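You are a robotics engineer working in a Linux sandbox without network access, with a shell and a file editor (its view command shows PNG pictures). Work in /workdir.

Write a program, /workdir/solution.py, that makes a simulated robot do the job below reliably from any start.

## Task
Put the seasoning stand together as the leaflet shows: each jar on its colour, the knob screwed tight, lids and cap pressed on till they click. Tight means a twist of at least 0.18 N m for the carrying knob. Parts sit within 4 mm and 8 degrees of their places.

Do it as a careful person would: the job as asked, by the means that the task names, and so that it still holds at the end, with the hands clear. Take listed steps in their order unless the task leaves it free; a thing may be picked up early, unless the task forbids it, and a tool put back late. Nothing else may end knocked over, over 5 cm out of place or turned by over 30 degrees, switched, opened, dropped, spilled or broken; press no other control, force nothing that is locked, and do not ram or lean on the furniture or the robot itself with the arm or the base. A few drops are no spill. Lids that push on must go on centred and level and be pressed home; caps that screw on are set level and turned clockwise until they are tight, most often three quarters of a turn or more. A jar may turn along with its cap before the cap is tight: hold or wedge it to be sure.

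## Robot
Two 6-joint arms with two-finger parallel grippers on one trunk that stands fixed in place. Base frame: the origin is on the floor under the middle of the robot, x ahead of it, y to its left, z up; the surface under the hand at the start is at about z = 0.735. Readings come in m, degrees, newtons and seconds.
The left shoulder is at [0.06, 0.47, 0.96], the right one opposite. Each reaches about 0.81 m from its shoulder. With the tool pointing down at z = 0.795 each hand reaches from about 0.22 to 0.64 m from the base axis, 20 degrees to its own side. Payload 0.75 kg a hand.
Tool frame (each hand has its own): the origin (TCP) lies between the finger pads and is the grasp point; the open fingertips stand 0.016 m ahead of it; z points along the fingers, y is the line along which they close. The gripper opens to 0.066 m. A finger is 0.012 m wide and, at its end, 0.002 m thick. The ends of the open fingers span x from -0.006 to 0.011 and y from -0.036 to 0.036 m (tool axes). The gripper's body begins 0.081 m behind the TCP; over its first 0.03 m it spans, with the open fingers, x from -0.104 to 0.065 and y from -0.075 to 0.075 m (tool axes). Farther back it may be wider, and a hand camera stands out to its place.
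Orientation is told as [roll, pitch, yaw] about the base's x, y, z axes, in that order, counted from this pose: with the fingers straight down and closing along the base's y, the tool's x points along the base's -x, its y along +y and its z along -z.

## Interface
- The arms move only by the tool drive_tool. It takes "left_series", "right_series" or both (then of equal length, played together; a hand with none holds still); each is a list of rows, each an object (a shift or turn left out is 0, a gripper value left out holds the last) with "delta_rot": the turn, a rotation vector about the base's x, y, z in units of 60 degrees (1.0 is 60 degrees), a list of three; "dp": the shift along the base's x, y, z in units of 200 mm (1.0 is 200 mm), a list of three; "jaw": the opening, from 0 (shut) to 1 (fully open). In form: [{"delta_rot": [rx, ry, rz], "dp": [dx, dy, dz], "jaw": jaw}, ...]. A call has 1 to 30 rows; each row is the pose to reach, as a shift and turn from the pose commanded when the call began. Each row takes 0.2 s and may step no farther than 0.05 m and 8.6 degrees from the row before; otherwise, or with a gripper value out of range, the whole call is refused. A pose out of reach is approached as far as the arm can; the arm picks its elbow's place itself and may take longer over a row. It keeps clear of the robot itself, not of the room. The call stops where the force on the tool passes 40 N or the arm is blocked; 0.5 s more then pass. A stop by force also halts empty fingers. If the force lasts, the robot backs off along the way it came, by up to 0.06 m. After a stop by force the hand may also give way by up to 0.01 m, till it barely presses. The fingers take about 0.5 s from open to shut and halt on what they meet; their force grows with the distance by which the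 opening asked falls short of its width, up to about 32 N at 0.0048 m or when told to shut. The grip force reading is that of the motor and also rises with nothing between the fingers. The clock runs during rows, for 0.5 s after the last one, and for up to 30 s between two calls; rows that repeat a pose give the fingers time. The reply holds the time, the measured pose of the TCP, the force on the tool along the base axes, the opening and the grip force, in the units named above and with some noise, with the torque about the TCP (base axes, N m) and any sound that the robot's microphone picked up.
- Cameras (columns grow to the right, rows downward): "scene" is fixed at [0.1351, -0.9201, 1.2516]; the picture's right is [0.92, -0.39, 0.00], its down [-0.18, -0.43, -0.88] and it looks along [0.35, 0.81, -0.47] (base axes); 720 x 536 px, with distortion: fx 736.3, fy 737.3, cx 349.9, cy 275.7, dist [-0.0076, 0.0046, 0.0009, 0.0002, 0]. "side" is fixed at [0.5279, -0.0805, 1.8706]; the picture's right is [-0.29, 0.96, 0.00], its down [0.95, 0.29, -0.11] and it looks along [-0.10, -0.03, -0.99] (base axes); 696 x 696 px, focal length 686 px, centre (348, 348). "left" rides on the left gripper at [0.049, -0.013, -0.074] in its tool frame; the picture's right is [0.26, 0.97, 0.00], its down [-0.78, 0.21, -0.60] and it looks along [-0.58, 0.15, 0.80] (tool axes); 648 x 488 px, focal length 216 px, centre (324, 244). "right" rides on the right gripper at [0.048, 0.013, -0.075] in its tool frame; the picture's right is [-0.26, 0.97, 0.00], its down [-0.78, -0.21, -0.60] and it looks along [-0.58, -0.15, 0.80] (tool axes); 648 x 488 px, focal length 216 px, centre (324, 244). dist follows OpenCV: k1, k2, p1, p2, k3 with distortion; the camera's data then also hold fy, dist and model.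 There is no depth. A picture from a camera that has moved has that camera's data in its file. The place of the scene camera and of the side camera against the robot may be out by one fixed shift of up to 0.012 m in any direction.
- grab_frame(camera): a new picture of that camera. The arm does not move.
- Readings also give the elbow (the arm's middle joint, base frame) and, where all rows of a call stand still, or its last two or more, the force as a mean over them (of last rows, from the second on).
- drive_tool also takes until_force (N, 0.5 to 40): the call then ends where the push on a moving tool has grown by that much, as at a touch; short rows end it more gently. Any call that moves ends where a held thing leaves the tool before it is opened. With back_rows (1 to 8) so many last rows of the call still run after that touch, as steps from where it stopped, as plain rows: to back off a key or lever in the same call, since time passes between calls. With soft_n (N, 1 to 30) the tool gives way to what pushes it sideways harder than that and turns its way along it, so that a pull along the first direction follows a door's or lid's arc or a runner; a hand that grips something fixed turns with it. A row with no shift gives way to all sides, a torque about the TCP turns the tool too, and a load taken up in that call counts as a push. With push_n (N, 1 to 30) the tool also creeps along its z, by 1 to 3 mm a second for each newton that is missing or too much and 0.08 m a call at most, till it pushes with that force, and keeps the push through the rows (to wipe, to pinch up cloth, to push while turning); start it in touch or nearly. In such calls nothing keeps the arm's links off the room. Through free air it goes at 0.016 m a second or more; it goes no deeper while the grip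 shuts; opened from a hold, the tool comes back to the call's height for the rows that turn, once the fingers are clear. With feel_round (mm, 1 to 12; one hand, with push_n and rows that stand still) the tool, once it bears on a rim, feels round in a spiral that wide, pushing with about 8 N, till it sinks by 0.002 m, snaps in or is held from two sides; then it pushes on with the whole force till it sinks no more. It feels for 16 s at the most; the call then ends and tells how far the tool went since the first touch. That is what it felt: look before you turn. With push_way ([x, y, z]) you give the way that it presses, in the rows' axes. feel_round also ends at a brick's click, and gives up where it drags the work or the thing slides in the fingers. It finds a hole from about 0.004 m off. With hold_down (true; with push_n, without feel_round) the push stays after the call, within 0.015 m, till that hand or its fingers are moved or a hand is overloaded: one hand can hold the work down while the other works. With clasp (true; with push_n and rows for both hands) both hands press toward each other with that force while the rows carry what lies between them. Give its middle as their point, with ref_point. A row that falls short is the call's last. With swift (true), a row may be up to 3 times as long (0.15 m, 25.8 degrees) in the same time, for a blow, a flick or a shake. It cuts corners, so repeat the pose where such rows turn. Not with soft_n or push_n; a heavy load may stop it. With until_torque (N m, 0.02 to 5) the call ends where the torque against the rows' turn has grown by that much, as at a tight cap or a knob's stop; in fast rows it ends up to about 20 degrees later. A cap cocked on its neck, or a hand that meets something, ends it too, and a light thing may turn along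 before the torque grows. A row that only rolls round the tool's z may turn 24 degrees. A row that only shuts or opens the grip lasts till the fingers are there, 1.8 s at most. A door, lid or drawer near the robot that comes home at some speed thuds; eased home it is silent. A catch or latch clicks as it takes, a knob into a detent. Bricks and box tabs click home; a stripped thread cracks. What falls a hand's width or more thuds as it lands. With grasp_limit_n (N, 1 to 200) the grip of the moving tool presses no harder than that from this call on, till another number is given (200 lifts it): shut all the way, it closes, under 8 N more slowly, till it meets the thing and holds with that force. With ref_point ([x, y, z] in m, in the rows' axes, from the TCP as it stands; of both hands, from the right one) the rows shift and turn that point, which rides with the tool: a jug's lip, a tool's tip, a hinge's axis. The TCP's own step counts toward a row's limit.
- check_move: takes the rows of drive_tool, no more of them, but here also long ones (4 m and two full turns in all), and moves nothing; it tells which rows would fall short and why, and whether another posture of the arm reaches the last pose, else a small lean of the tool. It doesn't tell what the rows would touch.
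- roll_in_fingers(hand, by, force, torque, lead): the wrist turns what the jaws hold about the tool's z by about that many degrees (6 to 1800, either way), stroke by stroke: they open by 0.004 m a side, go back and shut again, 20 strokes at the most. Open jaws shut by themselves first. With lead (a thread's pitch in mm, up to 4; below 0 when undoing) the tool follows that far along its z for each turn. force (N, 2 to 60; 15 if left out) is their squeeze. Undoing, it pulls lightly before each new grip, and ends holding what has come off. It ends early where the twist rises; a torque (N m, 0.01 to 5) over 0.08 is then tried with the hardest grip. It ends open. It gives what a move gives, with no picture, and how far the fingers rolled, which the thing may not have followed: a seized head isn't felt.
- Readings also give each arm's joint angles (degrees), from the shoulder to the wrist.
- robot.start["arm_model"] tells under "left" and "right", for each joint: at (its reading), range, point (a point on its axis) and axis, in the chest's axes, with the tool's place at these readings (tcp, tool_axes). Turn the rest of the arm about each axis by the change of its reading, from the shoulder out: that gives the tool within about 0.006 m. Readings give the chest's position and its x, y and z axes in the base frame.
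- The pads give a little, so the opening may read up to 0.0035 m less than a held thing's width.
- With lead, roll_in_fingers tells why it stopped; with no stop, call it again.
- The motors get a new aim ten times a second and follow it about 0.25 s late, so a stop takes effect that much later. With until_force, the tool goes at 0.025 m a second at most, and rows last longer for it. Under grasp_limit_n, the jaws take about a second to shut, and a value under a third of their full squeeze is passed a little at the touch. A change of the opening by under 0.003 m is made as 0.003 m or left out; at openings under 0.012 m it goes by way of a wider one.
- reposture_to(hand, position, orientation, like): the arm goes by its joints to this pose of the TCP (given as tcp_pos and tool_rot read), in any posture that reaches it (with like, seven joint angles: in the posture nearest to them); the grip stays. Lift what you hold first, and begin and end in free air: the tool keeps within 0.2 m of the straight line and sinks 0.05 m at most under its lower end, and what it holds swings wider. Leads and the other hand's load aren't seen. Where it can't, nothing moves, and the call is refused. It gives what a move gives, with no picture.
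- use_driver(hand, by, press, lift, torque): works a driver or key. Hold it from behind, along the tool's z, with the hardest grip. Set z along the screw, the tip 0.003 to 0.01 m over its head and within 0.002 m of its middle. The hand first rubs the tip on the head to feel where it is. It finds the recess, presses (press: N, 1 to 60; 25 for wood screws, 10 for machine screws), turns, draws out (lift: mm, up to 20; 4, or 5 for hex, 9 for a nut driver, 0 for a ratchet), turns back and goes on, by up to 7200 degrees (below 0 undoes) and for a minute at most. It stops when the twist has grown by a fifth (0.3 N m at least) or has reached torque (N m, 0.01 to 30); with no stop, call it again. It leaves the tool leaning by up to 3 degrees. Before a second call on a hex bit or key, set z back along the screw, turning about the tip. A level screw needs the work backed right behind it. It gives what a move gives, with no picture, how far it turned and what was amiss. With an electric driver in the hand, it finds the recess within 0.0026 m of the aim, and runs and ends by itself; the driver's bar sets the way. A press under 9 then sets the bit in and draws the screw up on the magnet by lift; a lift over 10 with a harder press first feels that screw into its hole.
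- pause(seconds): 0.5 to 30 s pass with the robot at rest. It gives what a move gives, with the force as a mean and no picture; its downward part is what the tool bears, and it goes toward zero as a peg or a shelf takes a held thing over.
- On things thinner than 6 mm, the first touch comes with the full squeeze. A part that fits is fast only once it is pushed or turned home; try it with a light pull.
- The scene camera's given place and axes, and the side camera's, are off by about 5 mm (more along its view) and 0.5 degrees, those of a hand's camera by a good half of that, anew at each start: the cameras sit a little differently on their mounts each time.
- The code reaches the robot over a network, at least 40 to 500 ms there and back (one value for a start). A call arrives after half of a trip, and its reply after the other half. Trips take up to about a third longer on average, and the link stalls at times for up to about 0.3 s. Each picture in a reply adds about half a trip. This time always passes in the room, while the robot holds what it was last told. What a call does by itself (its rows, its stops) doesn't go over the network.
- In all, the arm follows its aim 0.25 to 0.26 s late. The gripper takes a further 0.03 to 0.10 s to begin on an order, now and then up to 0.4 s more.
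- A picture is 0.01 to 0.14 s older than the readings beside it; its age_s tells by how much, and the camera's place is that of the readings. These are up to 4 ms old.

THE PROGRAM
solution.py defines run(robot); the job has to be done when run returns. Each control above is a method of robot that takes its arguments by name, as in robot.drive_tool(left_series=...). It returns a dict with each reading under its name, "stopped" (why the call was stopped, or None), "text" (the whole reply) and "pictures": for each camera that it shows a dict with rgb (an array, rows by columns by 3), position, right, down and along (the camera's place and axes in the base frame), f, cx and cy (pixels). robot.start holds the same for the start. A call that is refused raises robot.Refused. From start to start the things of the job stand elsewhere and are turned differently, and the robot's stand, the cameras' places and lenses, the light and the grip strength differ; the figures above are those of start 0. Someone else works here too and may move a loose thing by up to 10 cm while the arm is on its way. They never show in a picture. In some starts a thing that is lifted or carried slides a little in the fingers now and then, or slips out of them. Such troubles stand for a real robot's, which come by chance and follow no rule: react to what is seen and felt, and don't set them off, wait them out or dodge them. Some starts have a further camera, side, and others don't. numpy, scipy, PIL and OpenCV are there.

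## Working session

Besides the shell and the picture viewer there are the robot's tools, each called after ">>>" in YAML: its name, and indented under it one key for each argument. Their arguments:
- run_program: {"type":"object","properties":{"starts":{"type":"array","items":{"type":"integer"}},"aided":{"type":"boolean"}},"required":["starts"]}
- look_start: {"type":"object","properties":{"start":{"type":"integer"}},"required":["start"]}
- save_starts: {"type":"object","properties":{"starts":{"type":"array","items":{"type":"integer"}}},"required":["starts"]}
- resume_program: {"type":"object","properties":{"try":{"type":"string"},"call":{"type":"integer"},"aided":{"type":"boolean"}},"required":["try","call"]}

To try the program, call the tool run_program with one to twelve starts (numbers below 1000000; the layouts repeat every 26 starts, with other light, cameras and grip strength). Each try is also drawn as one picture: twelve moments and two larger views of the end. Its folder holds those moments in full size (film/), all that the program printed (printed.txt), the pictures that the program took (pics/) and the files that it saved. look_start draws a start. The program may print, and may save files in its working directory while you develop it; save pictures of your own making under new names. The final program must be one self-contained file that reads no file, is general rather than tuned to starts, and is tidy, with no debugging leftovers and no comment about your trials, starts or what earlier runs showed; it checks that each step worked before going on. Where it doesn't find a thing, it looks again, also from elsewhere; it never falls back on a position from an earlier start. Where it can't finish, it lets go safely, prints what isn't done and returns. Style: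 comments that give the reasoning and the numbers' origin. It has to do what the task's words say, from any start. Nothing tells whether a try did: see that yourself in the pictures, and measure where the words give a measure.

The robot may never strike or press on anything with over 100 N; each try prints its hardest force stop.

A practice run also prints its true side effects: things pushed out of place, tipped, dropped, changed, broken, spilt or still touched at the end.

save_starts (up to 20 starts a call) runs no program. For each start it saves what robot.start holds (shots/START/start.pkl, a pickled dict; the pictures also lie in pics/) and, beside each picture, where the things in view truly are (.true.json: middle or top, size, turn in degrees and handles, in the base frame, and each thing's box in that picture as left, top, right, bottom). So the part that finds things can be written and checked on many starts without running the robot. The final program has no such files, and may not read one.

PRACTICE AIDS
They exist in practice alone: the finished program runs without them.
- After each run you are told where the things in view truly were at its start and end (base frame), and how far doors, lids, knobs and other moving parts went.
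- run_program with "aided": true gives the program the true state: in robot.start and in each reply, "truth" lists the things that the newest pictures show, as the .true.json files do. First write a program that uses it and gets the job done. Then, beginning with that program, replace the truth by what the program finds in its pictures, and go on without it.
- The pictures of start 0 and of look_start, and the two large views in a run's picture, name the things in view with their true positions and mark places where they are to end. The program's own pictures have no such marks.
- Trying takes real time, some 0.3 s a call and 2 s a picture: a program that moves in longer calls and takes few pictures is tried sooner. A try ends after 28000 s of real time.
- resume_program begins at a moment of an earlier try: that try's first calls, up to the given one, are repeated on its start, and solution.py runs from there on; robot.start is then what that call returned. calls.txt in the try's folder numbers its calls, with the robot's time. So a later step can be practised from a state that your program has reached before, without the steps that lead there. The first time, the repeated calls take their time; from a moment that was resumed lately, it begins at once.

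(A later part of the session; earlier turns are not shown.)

```bash
cd /workdir && cat src/a_geom.py src/b_parts.py
```

```text
import itertools
from collections import namedtuple
from functools import cached_property

import cv2
import numpy as np
from scipy import ndimage
from scipy.spatial import ConvexHull
from scipy.spatial.transform import Rotation

MM = 0.001
DEG = np.pi / 180
UP = np.array([0.0, 0.0, 1.0])


# ---------------------------------------------------------------- poses (4 x 4 matrices)

def frame(rot=np.eye(3), pos=(0, 0, 0)):
    """A pose, or a stack of poses."""
    pose = np.zeros(np.broadcast_shapes(np.shape(rot)[:-2], np.shape(pos)[:-1]) + (4, 4))
    pose[..., :3, :3], pose[..., :3, 3], pose[..., 3, 3] = rot, pos, 1
    return pose


def shift(x=0.0, y=0.0, z=0.0):
    return frame(pos=[x, y, z])


def inverse(pose):
    back = np.swapaxes(pose[..., :3, :3], -1, -2)
    return frame(back, -(back @ pose[..., :3, 3:])[..., 0])


def apply(pose, points):
    moved = np.asarray(points) @ np.swapaxes(pose[..., :3, :3], -1, -2)
    return moved + (pose[..., None, :3, 3] if np.ndim(points) > 1 else pose[..., :3, 3])


def unit(v):
    return v / (np.linalg.norm(v, axis=-1, keepdims=True) + 1e-12)


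def turn(vector):
    return cv2.Rodrigues(np.asarray(vector, float))[0]


def turn_of(rot):
    return Rotation.from_matrix(rot).as_rotvec()


def spin(angles, i, j):
    rots = np.zeros(np.shape(angles) + (3, 3)) + np.eye(3)
    rots[..., i, i] = rots[..., j, j] = np.cos(angles)
    rots[..., j, i] = np.sin(angles)
    rots[..., i, j] = -np.sin(angles)
    return rots


def rot_y(angles):
    return spin(angles, 2, 0)


def rot_z(angles):
    return spin(angles, 0, 1)


def wrap(a):
    return (a + np.pi) % (2 * np.pi) - np.pi


def angle_between(a, b):
    return np.arctan2(np.linalg.norm(np.cross(a, b)), np.dot(a, b))


def swing(a, b):
    """The shortest rotation that takes direction a to direction b."""
    return turn(unit(np.cross(a, b) + [1e-9, 0, 0]) * angle_between(a, b))


def nudge(step, pivot):
    """The motion that turns by step[3:] about a pivot and shifts it by step[:3]."""
    rot = turn(step[3:])
    return frame(rot, pivot + step[:3] - rot @ pivot)


def difference(goal, pose):
    """Shift of the origin and rotation vector that take pose to goal."""
    return np.r_[goal[:3, 3] - pose[:3, 3], turn_of(goal[:3, :3] @ pose[:3, :3].T)]


def spread(shifts, turns, axes=np.eye(3)):
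    """A 6 x 6 covariance from standard deviations along and about the given axes."""
    root = np.kron(np.eye(2), axes) * np.r_[np.ones(3) * shifts, np.ones(3) * turns]
    return root @ root.T


def carry(old, new):
    """The matrix that takes a small motion told about one pivot to the same motion about another."""
    matrix = np.eye(6)
    matrix[:3, 3:] = np.cross(np.eye(3), new - old).T
    return matrix


# ---------------------------------------------------------------- shapes
# Each shape can tell its edges (for the cameras), which lines of sight it blocks, and how far
# points are from it (for keeping clear). Edges are rows of point and step to the next point.

EDGE_STEP = 1.0 * MM


def circle(x, y, z, radius):
    count = max(16, int(2 * np.pi * radius / EDGE_STEP))
    a = np.arange(count) * 2 * np.pi / count
    step = 2 * np.pi * radius / count
    return np.c_[x + radius * np.cos(a), y + radius * np.sin(a), z + 0 * a,
                 -step * np.sin(a), step * np.cos(a), 0 * a]


def line(a, b):
    a, b = np.asarray(a, float), np.asarray(b, float)
    count = max(2, int(np.linalg.norm(b - a) / EDGE_STEP))
    return np.c_[a + np.outer(np.arange(count) + 0.5, b - a) / count, np.tile((b - a) / count, (count, 1))]


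def z_span(points, ray, low, high):
    """The stretch of each ray (0 at the point, 1 at the eye) that lies between two heights."""
    rise = np.where(np.abs(ray[:, 2]) < 1e-9, 1e-9, ray[:, 2])
    a, b = (low - points[:, 2]) / rise, (high - points[:, 2]) / rise
    return np.maximum(np.minimum(a, b), 0), np.minimum(np.maximum(a, b), 1)


class Lathe:
    """A turned solid, from its profile of (radius, height) in mm, and the rings that show on it."""

    def __init__(self, profile, rings, centre=(0, 0)):
        self.profile = np.array(profile, float) * MM
        self.rings = np.vstack([np.zeros((0, 6))] + [circle(0, 0, z * MM, r * MM) for r, z in rings])
        self.centre = np.r_[centre, 0] * MM
        self.bands = [(a, b) for a, b in zip(self.profile, self.profile[1:]) if b[1] > a[1]]

    def edges(self, eye):
        eye = eye - self.centre
        found, away, bearing = [self.rings], np.hypot(eye[0], eye[1]), np.arctan2(eye[1], eye[0])
        for (r0, z0), (r1, z1) in self.bands:
            cosine = (r0 + (r1 - r0) * (eye[2] - z0) / (z1 - z0)) / max(away, 1e-6)
            if abs(cosine) < 1:
                for a in bearing + np.arccos(cosine) * np.array([-1, 1]):
                    c, s = np.cos(a), np.sin(a)
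                    found.append(line([r0 * c, r0 * s, z0], [r1 * c, r1 * s, z1]))
        return np.vstack(found) + np.r_[self.centre, 0, 0, 0]

    def blocks(self, points, eye, skin):
        points, ray = points - self.centre, eye - points
        hit = np.zeros(len(points), bool)
        for (r0, z0), (r1, z1) in self.bands:
            t0, t1 = z_span(points, ray, z0 + 0.1 * MM, z1 - 0.1 * MM)
            slope = (r1 - r0) / (z1 - z0)
            radius, growth = r0 + skin + slope * (points[:, 2] - z0), slope * ray[:, 2]
            a = ray[:, 0] ** 2 + ray[:, 1] ** 2 - growth ** 2
            b = points[:, 0] * ray[:, 0] + points[:, 1] * ray[:, 1] - radius * growth
            c = points[:, 0] ** 2 + points[:, 1] ** 2 - radius ** 2
            for t in (t0, t1, np.clip(-b / np.where(a > 1e-12, a, 1e-12), t0, t1)):
                hit |= (t0 < t1) & (a * t * t + 2 * b * t + c < 0)
        return hit

    def distance(self, points):
        points = points - self.centre
        r, z = np.hypot(points[..., 0], points[..., 1]), points[..., 2]
        best = np.inf
        for (r0, z0), (r1, z1) in self.bands:
            side = r - np.interp(z, [z0, z1], [r0, r1])
            end = np.maximum(z0 - z, z - z1)
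            best = np.minimum(best, np.where((side > 0) & (end > 0), np.hypot(side, end), np.maximum(side, end)))
        return best

    def skin(self):
        """Points on the surface."""
        heights = [(r, z) for (r0, z0), (r1, z1) in self.bands
                   for r, z in np.linspace([r0, z0], [r1, z1], 2 + int((z1 - z0) / (12 * MM)))]
        a = np.arange(12) * np.pi / 6
        return np.vstack([np.c_[r * np.cos(a), r * np.sin(a), z + 0 * a] for r, z in heights]) + self.centre


class Slab:
    """A board (lowest and highest corner, mm) with round holes (x, y, radius, height of the floor)."""

    def __init__(self, low, high, holes=(), discs=(), foot=True):
        self.low, self.high = np.array(low, float) * MM, np.array(high, float) * MM
        self.holes = np.array(holes, float).reshape(-1, 4) * MM
        (x0, y0, z0), (x1, y1, z1) = self.low, self.high
        corners = [(x0, y0), (x1, y0), (x1, y1), (x0, y1), (x0, y0)]
        found = [line([*a, z], [*b, z]) for a, b in zip(corners, corners[1:]) for z in (z1, z0)[:1 + foot]]
        found += [circle(x, y, z, r) for x, y, r, floor in self.holes for z in (z1, floor)]
        found += [circle(*np.array([x, y, z, r]) * MM) for x, y, r, z in discs]
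        self.lines = np.vstack(found)

    def edges(self, eye):
        return self.lines

    def blocks(self, points, eye, skin):
        ray = eye - points
        ray = np.where(np.abs(ray) < 1e-9, 1e-9, ray)
        grow = np.array([skin, skin, -0.1 * MM])
        a, b = (self.low - grow - points) / ray, (self.high + grow - points) / ray
        t0, t1 = np.maximum(np.minimum(a, b).max(1), 0), np.minimum(np.maximum(a, b).min(1), 1)
        hit = t0 < t1
        enter, leave = points + t0[:, None] * ray, points + t1[:, None] * ray
        for x, y, r, floor in self.holes:
            hit &= ~((np.hypot(*(enter[:, :2] - [x, y]).T) < r - skin) & (enter[:, 2] > floor - 0.5 * MM)
                     & (np.hypot(*(leave[:, :2] - [x, y]).T) < r - skin))
        return hit

    def distance(self, points):
        beyond = np.maximum(self.low - points, points - self.high)
        best = np.linalg.norm(np.maximum(beyond, 0), axis=-1) + np.minimum(beyond.max(-1), 0)
        for x, y, r, floor in self.holes:
            inside = r - np.hypot(points[..., 0] - x, points[..., 1] - y)
            best = np.maximum(best, np.minimum(inside, points[..., 2] - floor) if floor > self.low[2] else inside)
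        return best

    def skin(self):
        return np.vstack([self.lines[::12, :3], self.low, self.high])


class Hull:
    """A convex piece of the gripper, from its corners in mm."""

    def __init__(self, corners):
        self.corners = np.array(corners, float) * MM
        self.faces = np.unique(ConvexHull(self.corners).equations.round(7), axis=0)

    def blocks(self, points, eye, skin):
        outside = points @ self.faces[:, :3].T + self.faces[:, 3] - skin
        rate = (eye - points) @ self.faces[:, :3].T
        t = -outside / np.where(np.abs(rate) < 1e-12, 1e-12, rate)
        return np.where(rate < 0, t, 0).max(1).clip(0) < np.where(rate >= 0, t, 1).min(1).clip(None, 1)

    def distance(self, points):
        return (points @ self.faces[:, :3].T + self.faces[:, 3]).max(-1)


# ---------------------------------------------------------------- the kit and the gripper
# Sizes are in mm, measured on the parts. A turned part has its origin in the middle of its foot.
# The bench (the mat and what is fixed round it) has its origin on the mat, where the base is laid out.

MAT_TOP, TABLE_TOP = 0.745, 0.735
CORNERS = [(-1, -1), (-1, 1), (1, -1), (1, 1)]
WELLS = {name: (35 * sx, 56 * sy) for name, (sx, sy) in zip(("sugar", "chilli", "pickle", "peanut"), CORNERS)}
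SPOON_HOLES = [(35 * sx, 108 * sy) for sx, sy in CORNERS]
POT_HOLE = (-46, 0)
COLLARS = [(-37, 254.7 + 60 * k) for k in (-1, 0, 1, 2)]
RAILS = (112.9, 284.7, 16)
BASE_TOP, FLOOR, PLATE_FOOT, PLATE_TOP, STUD_TOP = 19.5, 10, 49.5, 54.5, 67.2


class Wire:
    """Edges with nothing behind them."""

    def __init__(self, rows):
        self.rows = np.vstack(rows)

    def edges(self, eye):
        return self.rows

    def blocks(self, points, eye, skin):
        return np.zeros(len(points), bool)


def drum(radius, low, high, bore=0):
    return Lathe([(radius, low), (radius, high)], [(r, z) for r in (radius, bore) if r for z in (low, high)])


class Kind:
    """What a camera sees of a part, what it is to keep clear of, and its height."""

    def __init__(self, seen, solid=None, height=0):
        self.seen, self.solid, self.height = seen, solid or seen, height * MM
        self.skin = np.vstack([shape.skin() for shape in self.solid])
        self.boxes = [(shape.skin().min(0), shape.skin().max(0)) for shape in self.solid]
        self.middle = (self.skin.min(0) + self.skin.max(0)) / 2
        self.reach = np.linalg.norm(self.skin - self.middle, axis=1).max()


FIXED = [Slab([-86.9, -416.3, -10], [195, 418.7, 0], foot=False)] + [
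    Lathe([(12, 0), (12, 15.5)], [(12, 0), (12, 15.5)], at) for at in COLLARS]
# Also to be kept clear of: the mat's rim, the leaning leaflet (in two steps), the wall at the table's left end.
BENCH = Kind(FIXED + [Wire([line([0.195, -0.4, 0.0145], [0.195, 0.4, 0.0145])])],
             FIXED + [Slab([195, -416, -10], [207, 418, 14.5]), Slab([228, -310, -10], [420, 130, 100]),
                      Slab([265, -310, 100], [420, 130, 300]), Slab([-115, 590, -10], [400, 800, 700])])
BASE = Kind([Slab([-70, -125, 0], [70, 125, BASE_TOP],
                  [(*at, 25.7, FLOOR) for at in WELLS.values()] + [(*at, 6.7, FLOOR) for at in SPOON_HOLES]
                  + [(*POT_HOLE, 13.75, FLOOR)], [(*at, 18.9, FLOOR) for at in WELLS.values()]),
             Lathe([(3, BASE_TOP), (3, STUD_TOP)], [(3, STUD_TOP)])], height=BASE_TOP)
PLATE = Kind([Slab([-70, -125, 0], [70, 125, 5], [(*at, 26.5, 0) for at in WELLS.values()]
                   + [(*at, 7.6, 0) for at in SPOON_HOLES] + [(*POT_HOLE, 14.6, 0), (0, 0, 3.5, 0)])], height=5)
SPACER = Kind([drum(11, 0, 30, 3.5)], height=30)
KNOB = Kind([Lathe([(10.9, 0), (10.9, 18), (7.8, 30), (7.8, 64), (16.8, 69.5), (16.8, 86.2), (14.2, 90)],
                   [(10.9, 0), (10.9, 18), (16.8, 69.5), (16.8, 86.2), (14.2, 90)])], height=90)
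# The glass hardly shows, so a jar is measured by its contents.
JAR = Kind([drum(22.5, 4.2, 55)], [drum(25, 0, 70)], height=70)
NECK = Lathe([(25, 55), (25, 58), (23.7, 60), (23.7, 70)], [(23.7, 70)])
LID = Kind([Lathe([(28, 0), (28, 9.6), (7.1, 9.6), (7.1, 23), (1, 25)], [(28, 9.6), (7.1, 9.6), (7.1, 23)])], height=25)
POT = Kind([Lathe([(12.75, 0), (12.75, 60.3), (11.35, 60.3), (11.35, 68.5)],
                  [(12.75, 0), (12.75, 60.3), (11.35, 68.5)])], height=70)
CAP = Kind([Lathe([(15, 0), (15, 17), (13, 19)], [(15, 0), (15, 17), (13, 19)])], height=19)
BOWL = Wire([[[-3 * MM, 12.9 * MM * np.cos(a), (86.5 + 17.2 * np.sin(a)) * MM, 0, -MM * np.sin(a), MM * np.cos(a)]
              for a in np.linspace(-1, np.pi + 1, 80)]])
SPOON = Kind([Lathe([(6, 0), (6, 69)], [(6, 0)]), BOWL],
             [drum(6, 0, 70), Slab([-4.5, -9, 70], [4.5, 9, 104]), Slab([-4.5, -13, 77], [4.5, 13, 97])], height=104)

# A finger's cross-sections in the tool frame: z, lowest and highest x, and how far its inner and
# outer face lie outside half the opening.
FINGER = np.array([[15.4, -1.5, 8.4, 0, 1.8], [-38.6, -21, 19.3, 5.5, 26.1],
                   [-50, -26, 31, 6.6, 30], [-78, -26, 26, 0, 30]])
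# Balls (x, y, z, radius) round the rail, the hand camera, the block opposite it, and the wrist.
BODY = np.array([(x, y, -95, 14) for x in (-10, 10) for y in range(-63, 64, 18)]
                + [(x, y, -84, 15) for x in (32, 50) for y in (-14, 14)]
                + [(x, y, -120, 22) for x in (-87, -62, -35) for y in (-8, 8)]
                + [(0, 0, z, 40) for z in (-128, -160, -200)], float)
GRIP_POINT = np.array([3, 0, 9]) * MM  # in the tool frame: the middle of the flat ends of the fingers


def finger_corners(sections, width, side):
    return [(x, side * (width / 2 / MM + y), z) for z, x0, x1, y0, y1 in sections for x in (x0, x1) for y in (y0, y1)]


def finger_hulls(width):
    return [Hull(finger_corners(FINGER[k:k + n], width, side)) for k, n in ((0, 2), (1, 3)) for side in (-1, 1)]


def finger_edges(width):
    """The sharp edges of both fingers; they show the camera where it sits on the hand."""
    def at(x, z, out=0.0):
        return np.array([x, width / 2 / MM + 0.52 + 0.102 * (10 - z) + out, z]) * MM
    near, far, notch = at(8.4, 15.4), at(-1.5, 15.4), at(2.23, -2.22)
    rows = np.vstack([line(near, far), line(far, at(-26.5, -54)), line(near, at(20, -42)),
                      line(at(8.4, 15.4, 1.74), at(19.3, -38.6, 20.6)), line(notch, at(-17.1, -56.2)),
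                      line(notch, at(11.7, -48.8)), line(at(-17.1, -56.2), at(15, -56.2))])
    return Wire([rows, rows * [1, -1, 1, 1, -1, 1]])


def hand_balls(width):
    """Points on the fingers and balls round the rest of the hand (x, y, z, radius in m).

    The farther from the fingertips, the more each is grown: the hand's tilt is less sure than its place.
    """
    heights = np.array([15.4, 12, 8, 4, 0, -5, -11, -18, -25, -32, -39, -50, -62, -75])
    sections = np.array([np.interp(-heights, -FINGER[:, 0], column) for column in FINGER.T]).T
    middles = [(z, (x0 + x1) / 2, (x0 + x1) / 2, y0, y1) for z, x0, x1, y0, y1 in sections]
    points = np.unique([p for side in (-1, 1) for p in finger_corners([*sections, *middles], width, side)], axis=0)
    balls = np.vstack([np.c_[points, np.zeros(len(points))], BODY])
    balls[:, 3] += 0.022 * (15.4 - balls[:, 2])
    return balls * MM
```

```bash
cd /workdir && cat src/c_see.py src/d_arm.py
```

```text
# ---------------------------------------------------------------- fitting edges

class View:
    """A picture, with the pose of its camera (columns: right, down, along) as far as it is known."""

    def __init__(self, picture):
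        rgb = np.ascontiguousarray(picture["rgb"])
        self.f, self.centre = picture["f"], np.array([picture["cx"], picture["cy"]]) - 0.5
        if "dist" in picture:
            lens, plain = (np.array([[self.f, 0, self.centre[0]], [0, fy, self.centre[1]], [0, 0, 1]])
                           for fy in (picture["fy"], self.f))
            rgb = cv2.undistort(rgb, lens, np.array(picture["dist"], float), None, plain)
        axes = np.array([picture["right"], picture["down"], picture["along"]], float).T
        self.pose = frame(Rotation.from_matrix(axes).as_matrix(), picture["position"])
        self.rgb, self.size = rgb, np.array(rgb.shape[1::-1])
        self.smooth = cv2.GaussianBlur(rgb.astype(np.float32), (0, 0), 0.6)
        self.fingers = []

    @property
    def eye(self):
        return self.pose[:3, 3]

    def covers(self):
        """The fingers in front of a hand's camera."""
        return [(hull, self.pose @ pose) for hull, pose in self.fingers]

    def project(self, points):
        local = (points - self.eye) @ self.pose[:3, :3]
        return self.f * local[..., :2] / np.maximum(local[..., 2:], 1e-4) + self.centre

    def rays(self, pixels):
        flat = (np.asarray(pixels, float) - self.centre) / self.f
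        return np.concatenate([flat, np.ones_like(flat[..., :1])], -1) @ self.pose[:3, :3].T

    def on_plane(self, pixels, height):
        rays = self.rays(pixels)
        return self.eye + rays * (height - self.eye[2]) / np.minimum(rays[..., 2:], -1e-6)

    def inside(self, pixels, margin=3):
        return np.all((pixels > margin) & (pixels < self.size - 1 - margin), axis=-1)

    def pick(self, image, pixels):
        """The image's value at the nearest pixels."""
        x, y = np.moveaxis((pixels + 0.5).clip(0, self.size - 1).astype(int), -1, 0)
        return image[y, x]

    @cached_property
    def edge_map(self):
        """For each pixel and each of 8 directions: how near an edge runs that way, less what is usual round there."""
        gx, gy = (cv2.Sobel(self.smooth, cv2.CV_32F, *order, scale=1 / 8) for order in ((1, 0), (0, 1)))
        xx, xy, yy = (gx * gx).sum(2), (gx * gy).sum(2), (gy * gy).sum(2)
        across = np.arctan2(2 * xy, xx - yy) / 2
        strength = 1 - np.exp(-(xx + yy) / (0.07 * (cv2.blur(self.smooth.mean(2), (5, 5)) + 25)) ** 2)
        maps = [cv2.dilate(strength * np.sin(across - k * np.pi / 8) ** 8, np.ones((3, 3))) for k in range(8)]
        return np.dstack([cv2.GaussianBlur(m, (0, 0), 0.8) - 0.6 * cv2.GaussianBlur(m, (0, 0), 6) for m in maps])

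    @cached_property
    def past_fingers(self):
        """Which pixels show the room and not the camera's own fingers."""
        pixels = np.moveaxis(np.mgrid[2:self.size[1]:4, 2:self.size[0]:4][::-1], 0, -1)
        behind = hidden(self.eye + self.rays(pixels).reshape(-1, 3), self.eye, self.covers(), 1.5 * MM)
        return cv2.resize(np.uint8(~behind).reshape(pixels.shape[:2]), tuple(self.size), interpolation=cv2.INTER_NEAREST) > 0

    def shows(self, pixels):
        return self.inside(pixels) & self.pick(self.past_fingers, pixels)

    def sample(self, image, pixels):
        pixels = pixels.astype(np.float32)
        return cv2.remap(image, pixels[..., 0], pixels[..., 1], cv2.INTER_LINEAR, borderMode=cv2.BORDER_REPLICATE)


def hidden(points, eye, solids, skin):
    """Which points lie behind one of the solids, a list of (shape, pose), each grown by skin."""
    out = np.zeros(len(points), bool)
    for shape, pose in solids:
        back = inverse(pose)
        out |= shape.blocks(apply(back, points), apply(back, eye), skin)
    return out


def visible_edges(view, solids, covers, spacing=3.0, most=700):
    """Points and unit tangents on the edges of solids that the camera sees past the covers."""
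    rows = []
    for shape, pose in solids:
        local = shape.edges(apply(inverse(pose), view.eye))
        rows.append(np.c_[apply(pose, local[:, :3]), local[:, 3:] @ pose[:3, :3].T])
    rows = np.vstack(rows)
    pixels = view.project(rows[:, :3])
    keep = view.inside(pixels)
    rows, pixels = rows[keep], pixels[keep]
    run = np.cumsum(np.linalg.norm(view.project(rows[:, :3] + rows[:, 3:]) - pixels, axis=1))
    if len(rows):
        rows = rows[np.diff(np.floor(run / max(spacing, run[-1] / (2 * most))), prepend=-1) > 0]
    rows = rows[~hidden(rows[:, :3], view.eye, solids, -0.3 * MM)]
    rows = rows[~hidden(rows[:, :3], view.eye, covers, 1.0 * MM)]
    return rows[:, :3], unit(rows[:, 3:])


class Profiles:
    """How strongly the picture shows an edge at each offset across each expected edge point."""
    STEP = 0.5

    def __init__(self, view, points, tangents, pivot, reach):
        self.pixels = view.project(points)
        along = unit(view.project(points + 1e-4 * tangents) - self.pixels)
        self.normals = along[:, ::-1] * [1, -1]
        local = (points - view.eye) @ view.pose[:3, :3]
        pull = np.c_[self.normals, -(self.normals * local[:, :2]).sum(1) / local[:, 2]] * view.f / local[:, 2:]
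        pull = pull @ view.pose[:3, :3].T
        self.rates = np.c_[pull, np.cross(points - pivot, pull)]  # pixels across the edge per unit of motion
        self.offsets = np.arange(-reach - 2, reach + 2.1, self.STEP)
        grid = self.pixels[:, None] + self.offsets[:, None] * self.normals[:, None]
        colour = sum(view.sample(view.smooth, grid + k * along[:, None]) for k in (-1.2, 0, 1.2)) / 3
        slope = ndimage.gaussian_filter1d(colour, 1.4, axis=1, order=1) / self.STEP
        # Contrast is judged against the local brightness, so that edges count alike in light and shade.
        # Its peak is found without that division, which would pull it to the darker side.
        self.size = np.linalg.norm(slope, axis=2)
        level = ndimage.uniform_filter1d(colour.mean(2), 9, axis=1) + 25
        self.strength = 1 - np.exp(-(self.size / level / 0.055) ** 2)
        middle = self.size[:, 1:-1]
        self.peaks = np.pad((middle >= self.size[:, :-2]) & (middle > self.size[:, 2:]), ((0, 0), (1, 1)))
        bend = np.minimum(self.size[:, :-2] - 2 * middle + self.size[:, 2:], -1e-9)
        fine = np.pad(((self.size[:, :-2] - self.size[:, 2:]) / (2 * bend)).clip(-1, 1), ((0, 0), (1, 1)))
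        self.places = self.offsets + fine * self.STEP

    def table(self, blur):
        """Closeness to a strong edge for every offset."""
        ticks = self.peaks * self.strength
        width = int(3 * blur / self.STEP)
        fall = -0.5 * (np.arange(-width, width + 1) * self.STEP / blur) ** 2
        return np.exp(ndimage.grey_dilation(np.log(ticks + 1e-3), structure=fall[None], mode="constant", cval=-7))

    def search(self, mean, cov, scatter, rng, tries=600):
        """The motion that lays most points on edges: random tries, narrowed round the best ones."""
        weight = np.linalg.inv(cov + 1e-14 * np.eye(6))
        base = np.arange(len(self.rates))[:, None] * len(self.offsets)
        best = np.zeros((1, 6))
        for _ in range(7):
            sigma = np.sqrt(np.median(np.einsum("ij,jk,ik->i", self.rates, scatter, self.rates)))
            table = self.table(np.clip(0.35 * sigma, 0.8, 4)).ravel()
            steps = best[rng.integers(len(best), size=tries)]
            steps = np.vstack([best, steps + rng.multivariate_normal(np.zeros(6), scatter, tries, method="eigh")])
            index = ((self.rates @ steps.T - self.offsets[0]) / self.STEP + 0.5).astype(int)
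            score = table[base + index.clip(0, len(self.offsets) - 1)].sum(0)
            score -= 0.004 * len(base) * np.einsum("ij,jk,ik->i", steps - mean, weight, steps - mean)
            best = steps[np.argsort(-score)[:12]]
            scatter = 0.3 * scatter + 0.15 * np.cov(best.T)
            if sigma < 0.8:
                break
        return best[0]

    def solve(self, step, mean, cov):
        """Robust least squares on the nearest edges; gives the motion, the edges' weight and pull, and matches."""
        weight = np.linalg.inv(cov + 1e-14 * np.eye(6))
        rows = np.arange(len(self.rates))
        for width in (1.6, 1.2, 0.9, 0.7, 0.7, 0.7):
            miss = self.places - (self.rates @ step)[:, None]
            liking = self.peaks * self.strength * np.exp(-0.5 * (miss / (1.4 * width)) ** 2)
            pick = liking.argmax(1)
            match = liking[rows, pick]
            # Neighbouring points share their errors, so each counts as if it were good to 1 px only.
            normal, pull = (self.rates.T * match) @ self.rates, self.rates.T @ (match * self.places[rows, pick])
            step = np.linalg.solve(normal + weight, pull + weight @ mean)
        return step, normal, pull - normal @ mean, match


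# A fit: the motion, what the edges alone say of it (as a weight and a weighted value), the share of
# the edge points that found an edge, and their number.
Fit = namedtuple("Fit", "motion weight pull share count")


def fit(view, solids, covers, cov, pivot, rng):
    """The rigid motion (about pivot, with prior cov) that lays the solids' edges on the picture's."""
    motion, wide = np.eye(4), cov
    for lap in range(5):
        points, tangents = visible_edges(view, [(s, motion @ p) for s, p in solids], covers)
        if len(points) < 8:
            return Fit(np.eye(4), np.zeros((6, 6)), np.zeros(6), 0.0, 0)
        here = apply(motion, pivot)
        mean = np.r_[pivot - here, -turn_of(motion[:3, :3])]
        rates = Profiles(view, points, tangents, here, 0).rates
        sigma = np.sqrt(np.percentile(np.einsum("ij,jk,ik->i", rates, wide, rates), 80))
        profiles = Profiles(view, points, tangents, here, np.clip(3 * sigma, 3, 45).round())
        step = profiles.search(mean, cov, wide, rng) if sigma > 1 else np.zeros(6)
        step, weight, pull, match = profiles.solve(step, mean, cov)
        motion, wide = nudge(step, here) @ motion, wide / 16
        if sigma < 1 and np.abs(rates @ step).mean() < 1:
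            break
    return Fit(motion, weight, pull, match.mean(), len(match))


# ---------------------------------------------------------------- the arms
# Link lengths follow from robot.start["arm_model"]. Joint angles are counted alike for both arms:
# the tool's axes are Rz(q1) Ry(q2 + q3) Rz(q4) Ry(q5) Rz(q6).

SHOULDERS = {"left": np.array([0.06, 0.47, 0.96]), "right": np.array([0.06, -0.47, 0.96])}
UPPER_ARM, CRANK, FOREARM, HAND = 0.30594, np.arctan2(0.06, 0.3), 0.3, 0.1997
# Inside the joints' ranges, short of the straight elbow and the straight wrist, where small
# shifts of the tool take large turns of the joints.
LOWEST = np.array([-150, -95, 20, -82, 7, -162]) * DEG
HIGHEST = np.array([150, 69, 165, 82, 121, 162]) * DEG
# A joint that sticks breaks away only for a step of this size; sliding, it lands about this far off.
LEAST_STEP = np.array([0.18, 0.12, 0.2, 0.1, 0.1, 0.15]) * DEG
LANDING = np.array([0.09, 0.15, 0.2, 0.0, 0.0, 0.0]) * DEG
GIVE = 1 / np.array([120, 245, 280, 57, 100, 15])  # how far each joint yields, in rad per N m
FINGERS_DOWN = np.diag([-1.0, 1, -1])
FULLY_OPEN = 0.066


def links(side, q):
    """The tool's pose, and a point on each joint's axis and its direction; q may be a stack."""
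    waist = rot_z(q[..., 0])
    fore = waist @ rot_y(q[..., 1] + q[..., 2])
    rolled = fore @ rot_z(q[..., 3])
    tool = rolled @ rot_y(q[..., 4]) @ rot_z(q[..., 5])
    elbow = SHOULDERS[side] + UPPER_ARM * (waist @ rot_y(q[..., 1] + CRANK))[..., 2]
    wrist, shoulder = elbow + FOREARM * fore[..., 2], SHOULDERS[side] + 0 * elbow
    return (frame(tool, wrist + HAND * tool[..., 2]), np.stack([shoulder, shoulder, elbow, wrist, wrist, wrist], -2),
            np.stack([waist[..., 2], waist[..., 1], waist[..., 1], fore[..., 2], rolled[..., 1], tool[..., 2]], -2))


def forward(side, q):
    return links(side, q)[0]


def jacobian(side, q):
    tool, points, axes = links(side, q)
    return np.c_[np.cross(axes, tool[:3, 3] - points), axes].T


def backward(side, poses):
    """The joint angles (elbow up) for a pose or a stack of them; the elbow is straight where it is too far."""
    way = poses[..., :3, 3] - HAND * poses[..., :3, 2] - SHOULDERS[side]
    cosine = (((way ** 2).sum(-1) - UPPER_ARM ** 2 - FOREARM ** 2) / (2 * UPPER_ARM * FOREARM)).clip(-1, 1)
    bend, waist = np.arccos(cosine), np.arctan2(way[..., 1], way[..., 0])
    lean = (np.arctan2(np.hypot(way[..., 0], way[..., 1]), way[..., 2])
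            - np.arctan2(FOREARM * np.sin(bend), UPPER_ARM + FOREARM * cosine))
    m = np.swapaxes(rot_z(waist) @ rot_y(lean + bend), -1, -2) @ poses[..., :3, :3]
    return np.stack([waist, lean - CRANK, bend + CRANK, np.arctan2(m[..., 1, 2], m[..., 0, 2]),
                     np.arccos(m[..., 2, 2].clip(-1, 1)), np.arctan2(m[..., 2, 1], -m[..., 2, 0])], -1)


def leeway(q):
    """How far the joint nearest to its limit is from it."""
    return np.minimum(q - LOWEST, HIGHEST - q).min(-1)


def pointing(position, bearing, tilt, roll=0.0):
    """A tool pose with the fingers tilted from straight down toward a bearing."""
    return frame(rot_z(bearing) @ rot_y(np.pi - tilt) @ rot_z(roll), position)


class Drive:
    """The pose that an arm is commanded to, and how far its joints stay behind that (a Kalman filter).

    Rows count from the commanded pose, which the readings don't tell. So that is estimated too, along
    with the load, each joint's sag per metre of lever, a remainder, and its friction as a multiple of the usual.
    """
    POSE, LOAD, REST = slice(0, 6), 6, np.arange(13, 19)

    def __init__(self, side, q):
        self.side = side
        self.state = np.r_[np.zeros(7), np.array([0, 2.5, 1.5, 0.3, 0.8, 0]) * DEG, np.zeros(6), np.ones(6)]
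        self.cov = np.diag(np.r_[np.zeros(7), [0.7 * DEG] * 6, [0.15 * DEG] * 6, [0.2] * 6] ** 2)
        self.restart(q)

    def slack(self, q):
        """How far friction makes a sliding joint trail its aim as a rule; at the shoulder it grows with the reach."""
        reach = np.linalg.norm((forward(self.side, q)[:3, 3] - SHOULDERS[self.side])[:2])
        return np.array([0.26, 0.1 + 1.4 * reach, 0.38, 0.05, 0.07, 0.19]) * DEG

    def rates(self, q, ways):
        lever = jacobian(self.side, q)[2]
        return np.c_[np.zeros((6, 6)), GIVE * lever, np.diag(lever), np.eye(6), np.diag(ways * self.slack(q))]

    def lead(self, q, ways=0):
        """How far ahead to aim joints that slide these ways (+1, -1, or 0 to stay)."""
        return self.rates(q, ways) @ self.state

    def by_pose(self, q):
        """How the joints turn for a shift along the base's axes and a turn about the tool's."""
        axes = np.eye(6)
        axes[3:, 3:] = forward(self.side, q)[:3, :3]
        return np.linalg.solve(jacobian(self.side, q), axes)

    def restart(self, q):
        """After a stop the robot holds on where it is, with an aim anywhere within the joints' play."""
        self.pose = forward(self.side, q + self.lead(q))
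        root = np.linalg.inv(self.by_pose(q)) * np.array([0.5, 0.8, 0.6, 1.2, 0.8, 1.2]) * DEG
        self.cov[self.POSE], self.cov[:, self.POSE] = 0, 0
        self.cov[self.POSE, self.POSE] = root @ root.T

    def weigh(self, newtons):
        self.cov[self.LOAD], self.cov[:, self.LOAD] = 0, 0
        self.state[self.LOAD], self.cov[self.LOAD, self.LOAD] = newtons, newtons ** 2

    def learn(self, q, moved, ways):
        """Take in where the joints landed in free air. One that stuck has more friction than it was given."""
        slid = np.abs(moved) > 0.07 * DEG
        ways = np.where(slid & ((ways == 0) | (np.abs(moved).max() < 2 * DEG)), np.sign(moved), ways)
        self.cov[self.REST, self.REST] += (0.005 * np.linalg.norm(moved) + 0.02 * DEG) ** 2
        rates = self.rates(q, ways)
        surprise = backward(self.side, self.pose) - q + 0.15 * DEG * ways * ~slid * (LANDING > 0) - rates @ self.state
        rates[:, self.POSE] = -self.by_pose(q)
        link = self.cov @ rates.T
        scatter = rates @ link + np.diag((0.2 * DEG + (ways == 0) * self.slack(q)) ** 2)
        if surprise @ np.linalg.solve(scatter, surprise) > 50:  # something is in the way
            self.cov[self.POSE, self.POSE] += spread(1 * MM, 0.3 * DEG)
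            return
        gain = link @ np.linalg.inv(scatter)
        step = gain @ surprise
        self.cov = self.cov - gain @ link.T
        self.pose = frame(self.pose[:3, :3] @ turn(step[3:6]), self.pose[:3, 3] + step[:3])
        self.state[6:] += step[6:]


class Arm:
    """One arm: its readings, its aim, and how its true pose differs from the readings."""
    # The errors: joint offsets, joint gains, sag of three joints, a part that changes with the
    # posture, the shoulder's shift and turn, and the tool's shift.
    DOUBT = np.r_[[3.5 * DEG] * 6, [0.012] * 6, [0.7 * DEG] * 3, [0.25 * DEG] * 6, [4 * MM] * 3, [0.4 * DEG] * 3,
                  [2 * MM] * 3]
    LOCAL = slice(15, 21)

    def __init__(self, robot, side):
        self.robot, self.side = robot, side
        self.errors, self.clicks = np.zeros(len(self.DOUBT)), 0
        self.read(robot.start)
        self.drive, self.opening, self.held, self.looked_from = Drive(side, self.q), FULLY_OPEN, None, self.q

    def read(self, reply):
        side = self.side
        rot = Rotation.from_euler("xyz", reply[side + "_tool_rot"], degrees=True).as_matrix() @ FINGERS_DOWN
        q = np.array(reply[side + "_joint angles"])[[0, 1, 3, 4, 5, 6]] * DEG
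        self.q = q * [-1, 1, 1, -1, 1, -1] if side == "left" else q
        self.refine(frame(rot, reply[side + "_tcp_pos"]), 0.06 * DEG)
        self.width, self.force = reply[side + "_gripper_width"], np.array(reply[side + "_wrist_force"])
        self.reply = reply
        self.clicks += any(sound in str(reply.get("heard")) for sound in ("snap", "click"))

    def refine(self, pose, turn_doubt):
        """Joint readings are good to 0.05 degrees only; the tool's pose, good to 0.15 mm, sharpens them."""
        rates = jacobian(self.side, self.q) * 0.05 * DEG
        gain = rates.T @ np.linalg.inv(rates @ rates.T + spread(0.15 * MM, turn_doubt))
        self.q = self.q + 0.05 * DEG * gain @ difference(pose, forward(self.side, self.q))

    @staticmethod
    def joint_terms(q):
        """How each of the first 21 errors turns each joint."""
        terms, joints = np.zeros(q.shape + (21,)), np.arange(6)
        terms[..., joints, joints] = terms[..., joints, joints + 15] = 1
        terms[..., joints, joints + 6] = q - [0, 0.4, 1, 0, 1.2, 0]
        terms[..., [1, 2, 4], [12, 13, 14]] = np.sin(np.cumsum(q[..., [1, 2, 4]], -1) + [CRANK, 0, 0])
        return terms

    def true_pose(self, q=None):
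        q = self.q if q is None else q
        return (nudge(self.errors[21:27], SHOULDERS[self.side])
                @ forward(self.side, q + self.joint_terms(q) @ self.errors[:21]) @ shift(*self.errors[27:]))

    def true_rates(self, pivot):
        """How each error shifts and turns the tool, told about a pivot."""
        terms, pose = self.joint_terms(self.q), self.true_pose()
        by_joints = jacobian(self.side, self.q + terms @ self.errors[:21]) @ terms
        return np.c_[carry(pose[:3, 3], pivot) @ by_joints, carry(SHOULDERS[self.side], pivot),
                     np.vstack([pose[:3, :3], np.zeros((3, 3))])]

    def joints_for(self, poses):
        """The readings at which the tool truly has a pose, or each of a stack of poses."""
        q = backward(self.side, inverse(nudge(self.errors[21:27], SHOULDERS[self.side])) @ poses
                     @ shift(*-self.errors[27:]))
        read = q
        for _ in range(3):
            read = q - self.joint_terms(read) @ self.errors[:21]
        return read

    def send(self, aims, **options):
        """Send the motors through a list of poses. Gives why the robot stopped, or None."""
        poses = [self.drive.pose]
        for aim in aims:  # a row may be 50 mm and 8.6 degrees long
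            start, step = poses[-1], difference(aim, poses[-1])
            count = int(max(np.linalg.norm(step[:3]) / (48 * MM), np.linalg.norm(step[3:]) / (8.3 * DEG))) + 1
            poses += [nudge(step * k / count, start[:3, 3]) @ start for k in range(1, count + 1)]
        for first in range(0, len(poses) - 1, 30):
            part = poses[first + 1:first + 31]
            steps = [difference(pose, poses[first]) for pose in part]
            rows = [{"dp": (step[:3] / 0.2).tolist(), "delta_rot": (step[3:] / (60 * DEG)).tolist(),
                     "jaw": float(self.opening / FULLY_OPEN)} for step in steps]
            self.read(self.robot.drive_tool(**{self.side + "_series": rows}, **options))
            self.drive.pose = part[-1]
            if self.reply["stopped"] or "out of reach" in self.reply["text"]:
                self.drive.restart(self.q)
                return self.reply["stopped"] or "out of reach"
        return None

    def follow(self, path, touching=False, **options):
        """Take the joints through a list of postures, each aimed ahead by its sag and, if it is to move, its friction."""
        was, turned_at, ways, aims = self.q, self.q, np.zeros(6), []
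        for q in path:
            gone = q - turned_at
            fresh = (np.abs(gone) > 0.6 * LEAST_STEP) | (gone * ways > 0)
            ways, turned_at = np.where(fresh, np.sign(gone), ways), np.where(fresh, q, turned_at)
            aims.append(turned_at + self.drive.lead(q, ways))
        stopped = self.send(forward(self.side, np.array(aims)), **options)
        if not stopped and not touching:
            self.drive.learn(self.q, self.q - was, ways)
        return stopped

    def push(self, q, point, force, rows=3):
        """Aim the joints past a posture by as much as they yield under a force at a point of the tool frame.

        Simply aiming the tool deeper would push sideways too, for the arm is much softer in some directions.
        """
        tool = forward(self.side, q)
        torques = (carry(tool[:3, 3], apply(tool, point)) @ jacobian(self.side, q))[:3].T @ force
        ways = np.tanh(GIVE * torques / (0.2 * DEG))
        aims = np.linspace(backward(self.side, self.drive.pose), q + self.drive.lead(q, ways) + GIVE * torques, rows + 1)
        return self.send(forward(self.side, aims[1:]))

    def grip(self, opening, **options):
        self.opening = float(np.clip(opening, 0, FULLY_OPEN))
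        return self.send([self.drive.pose] * 2, **options)
```

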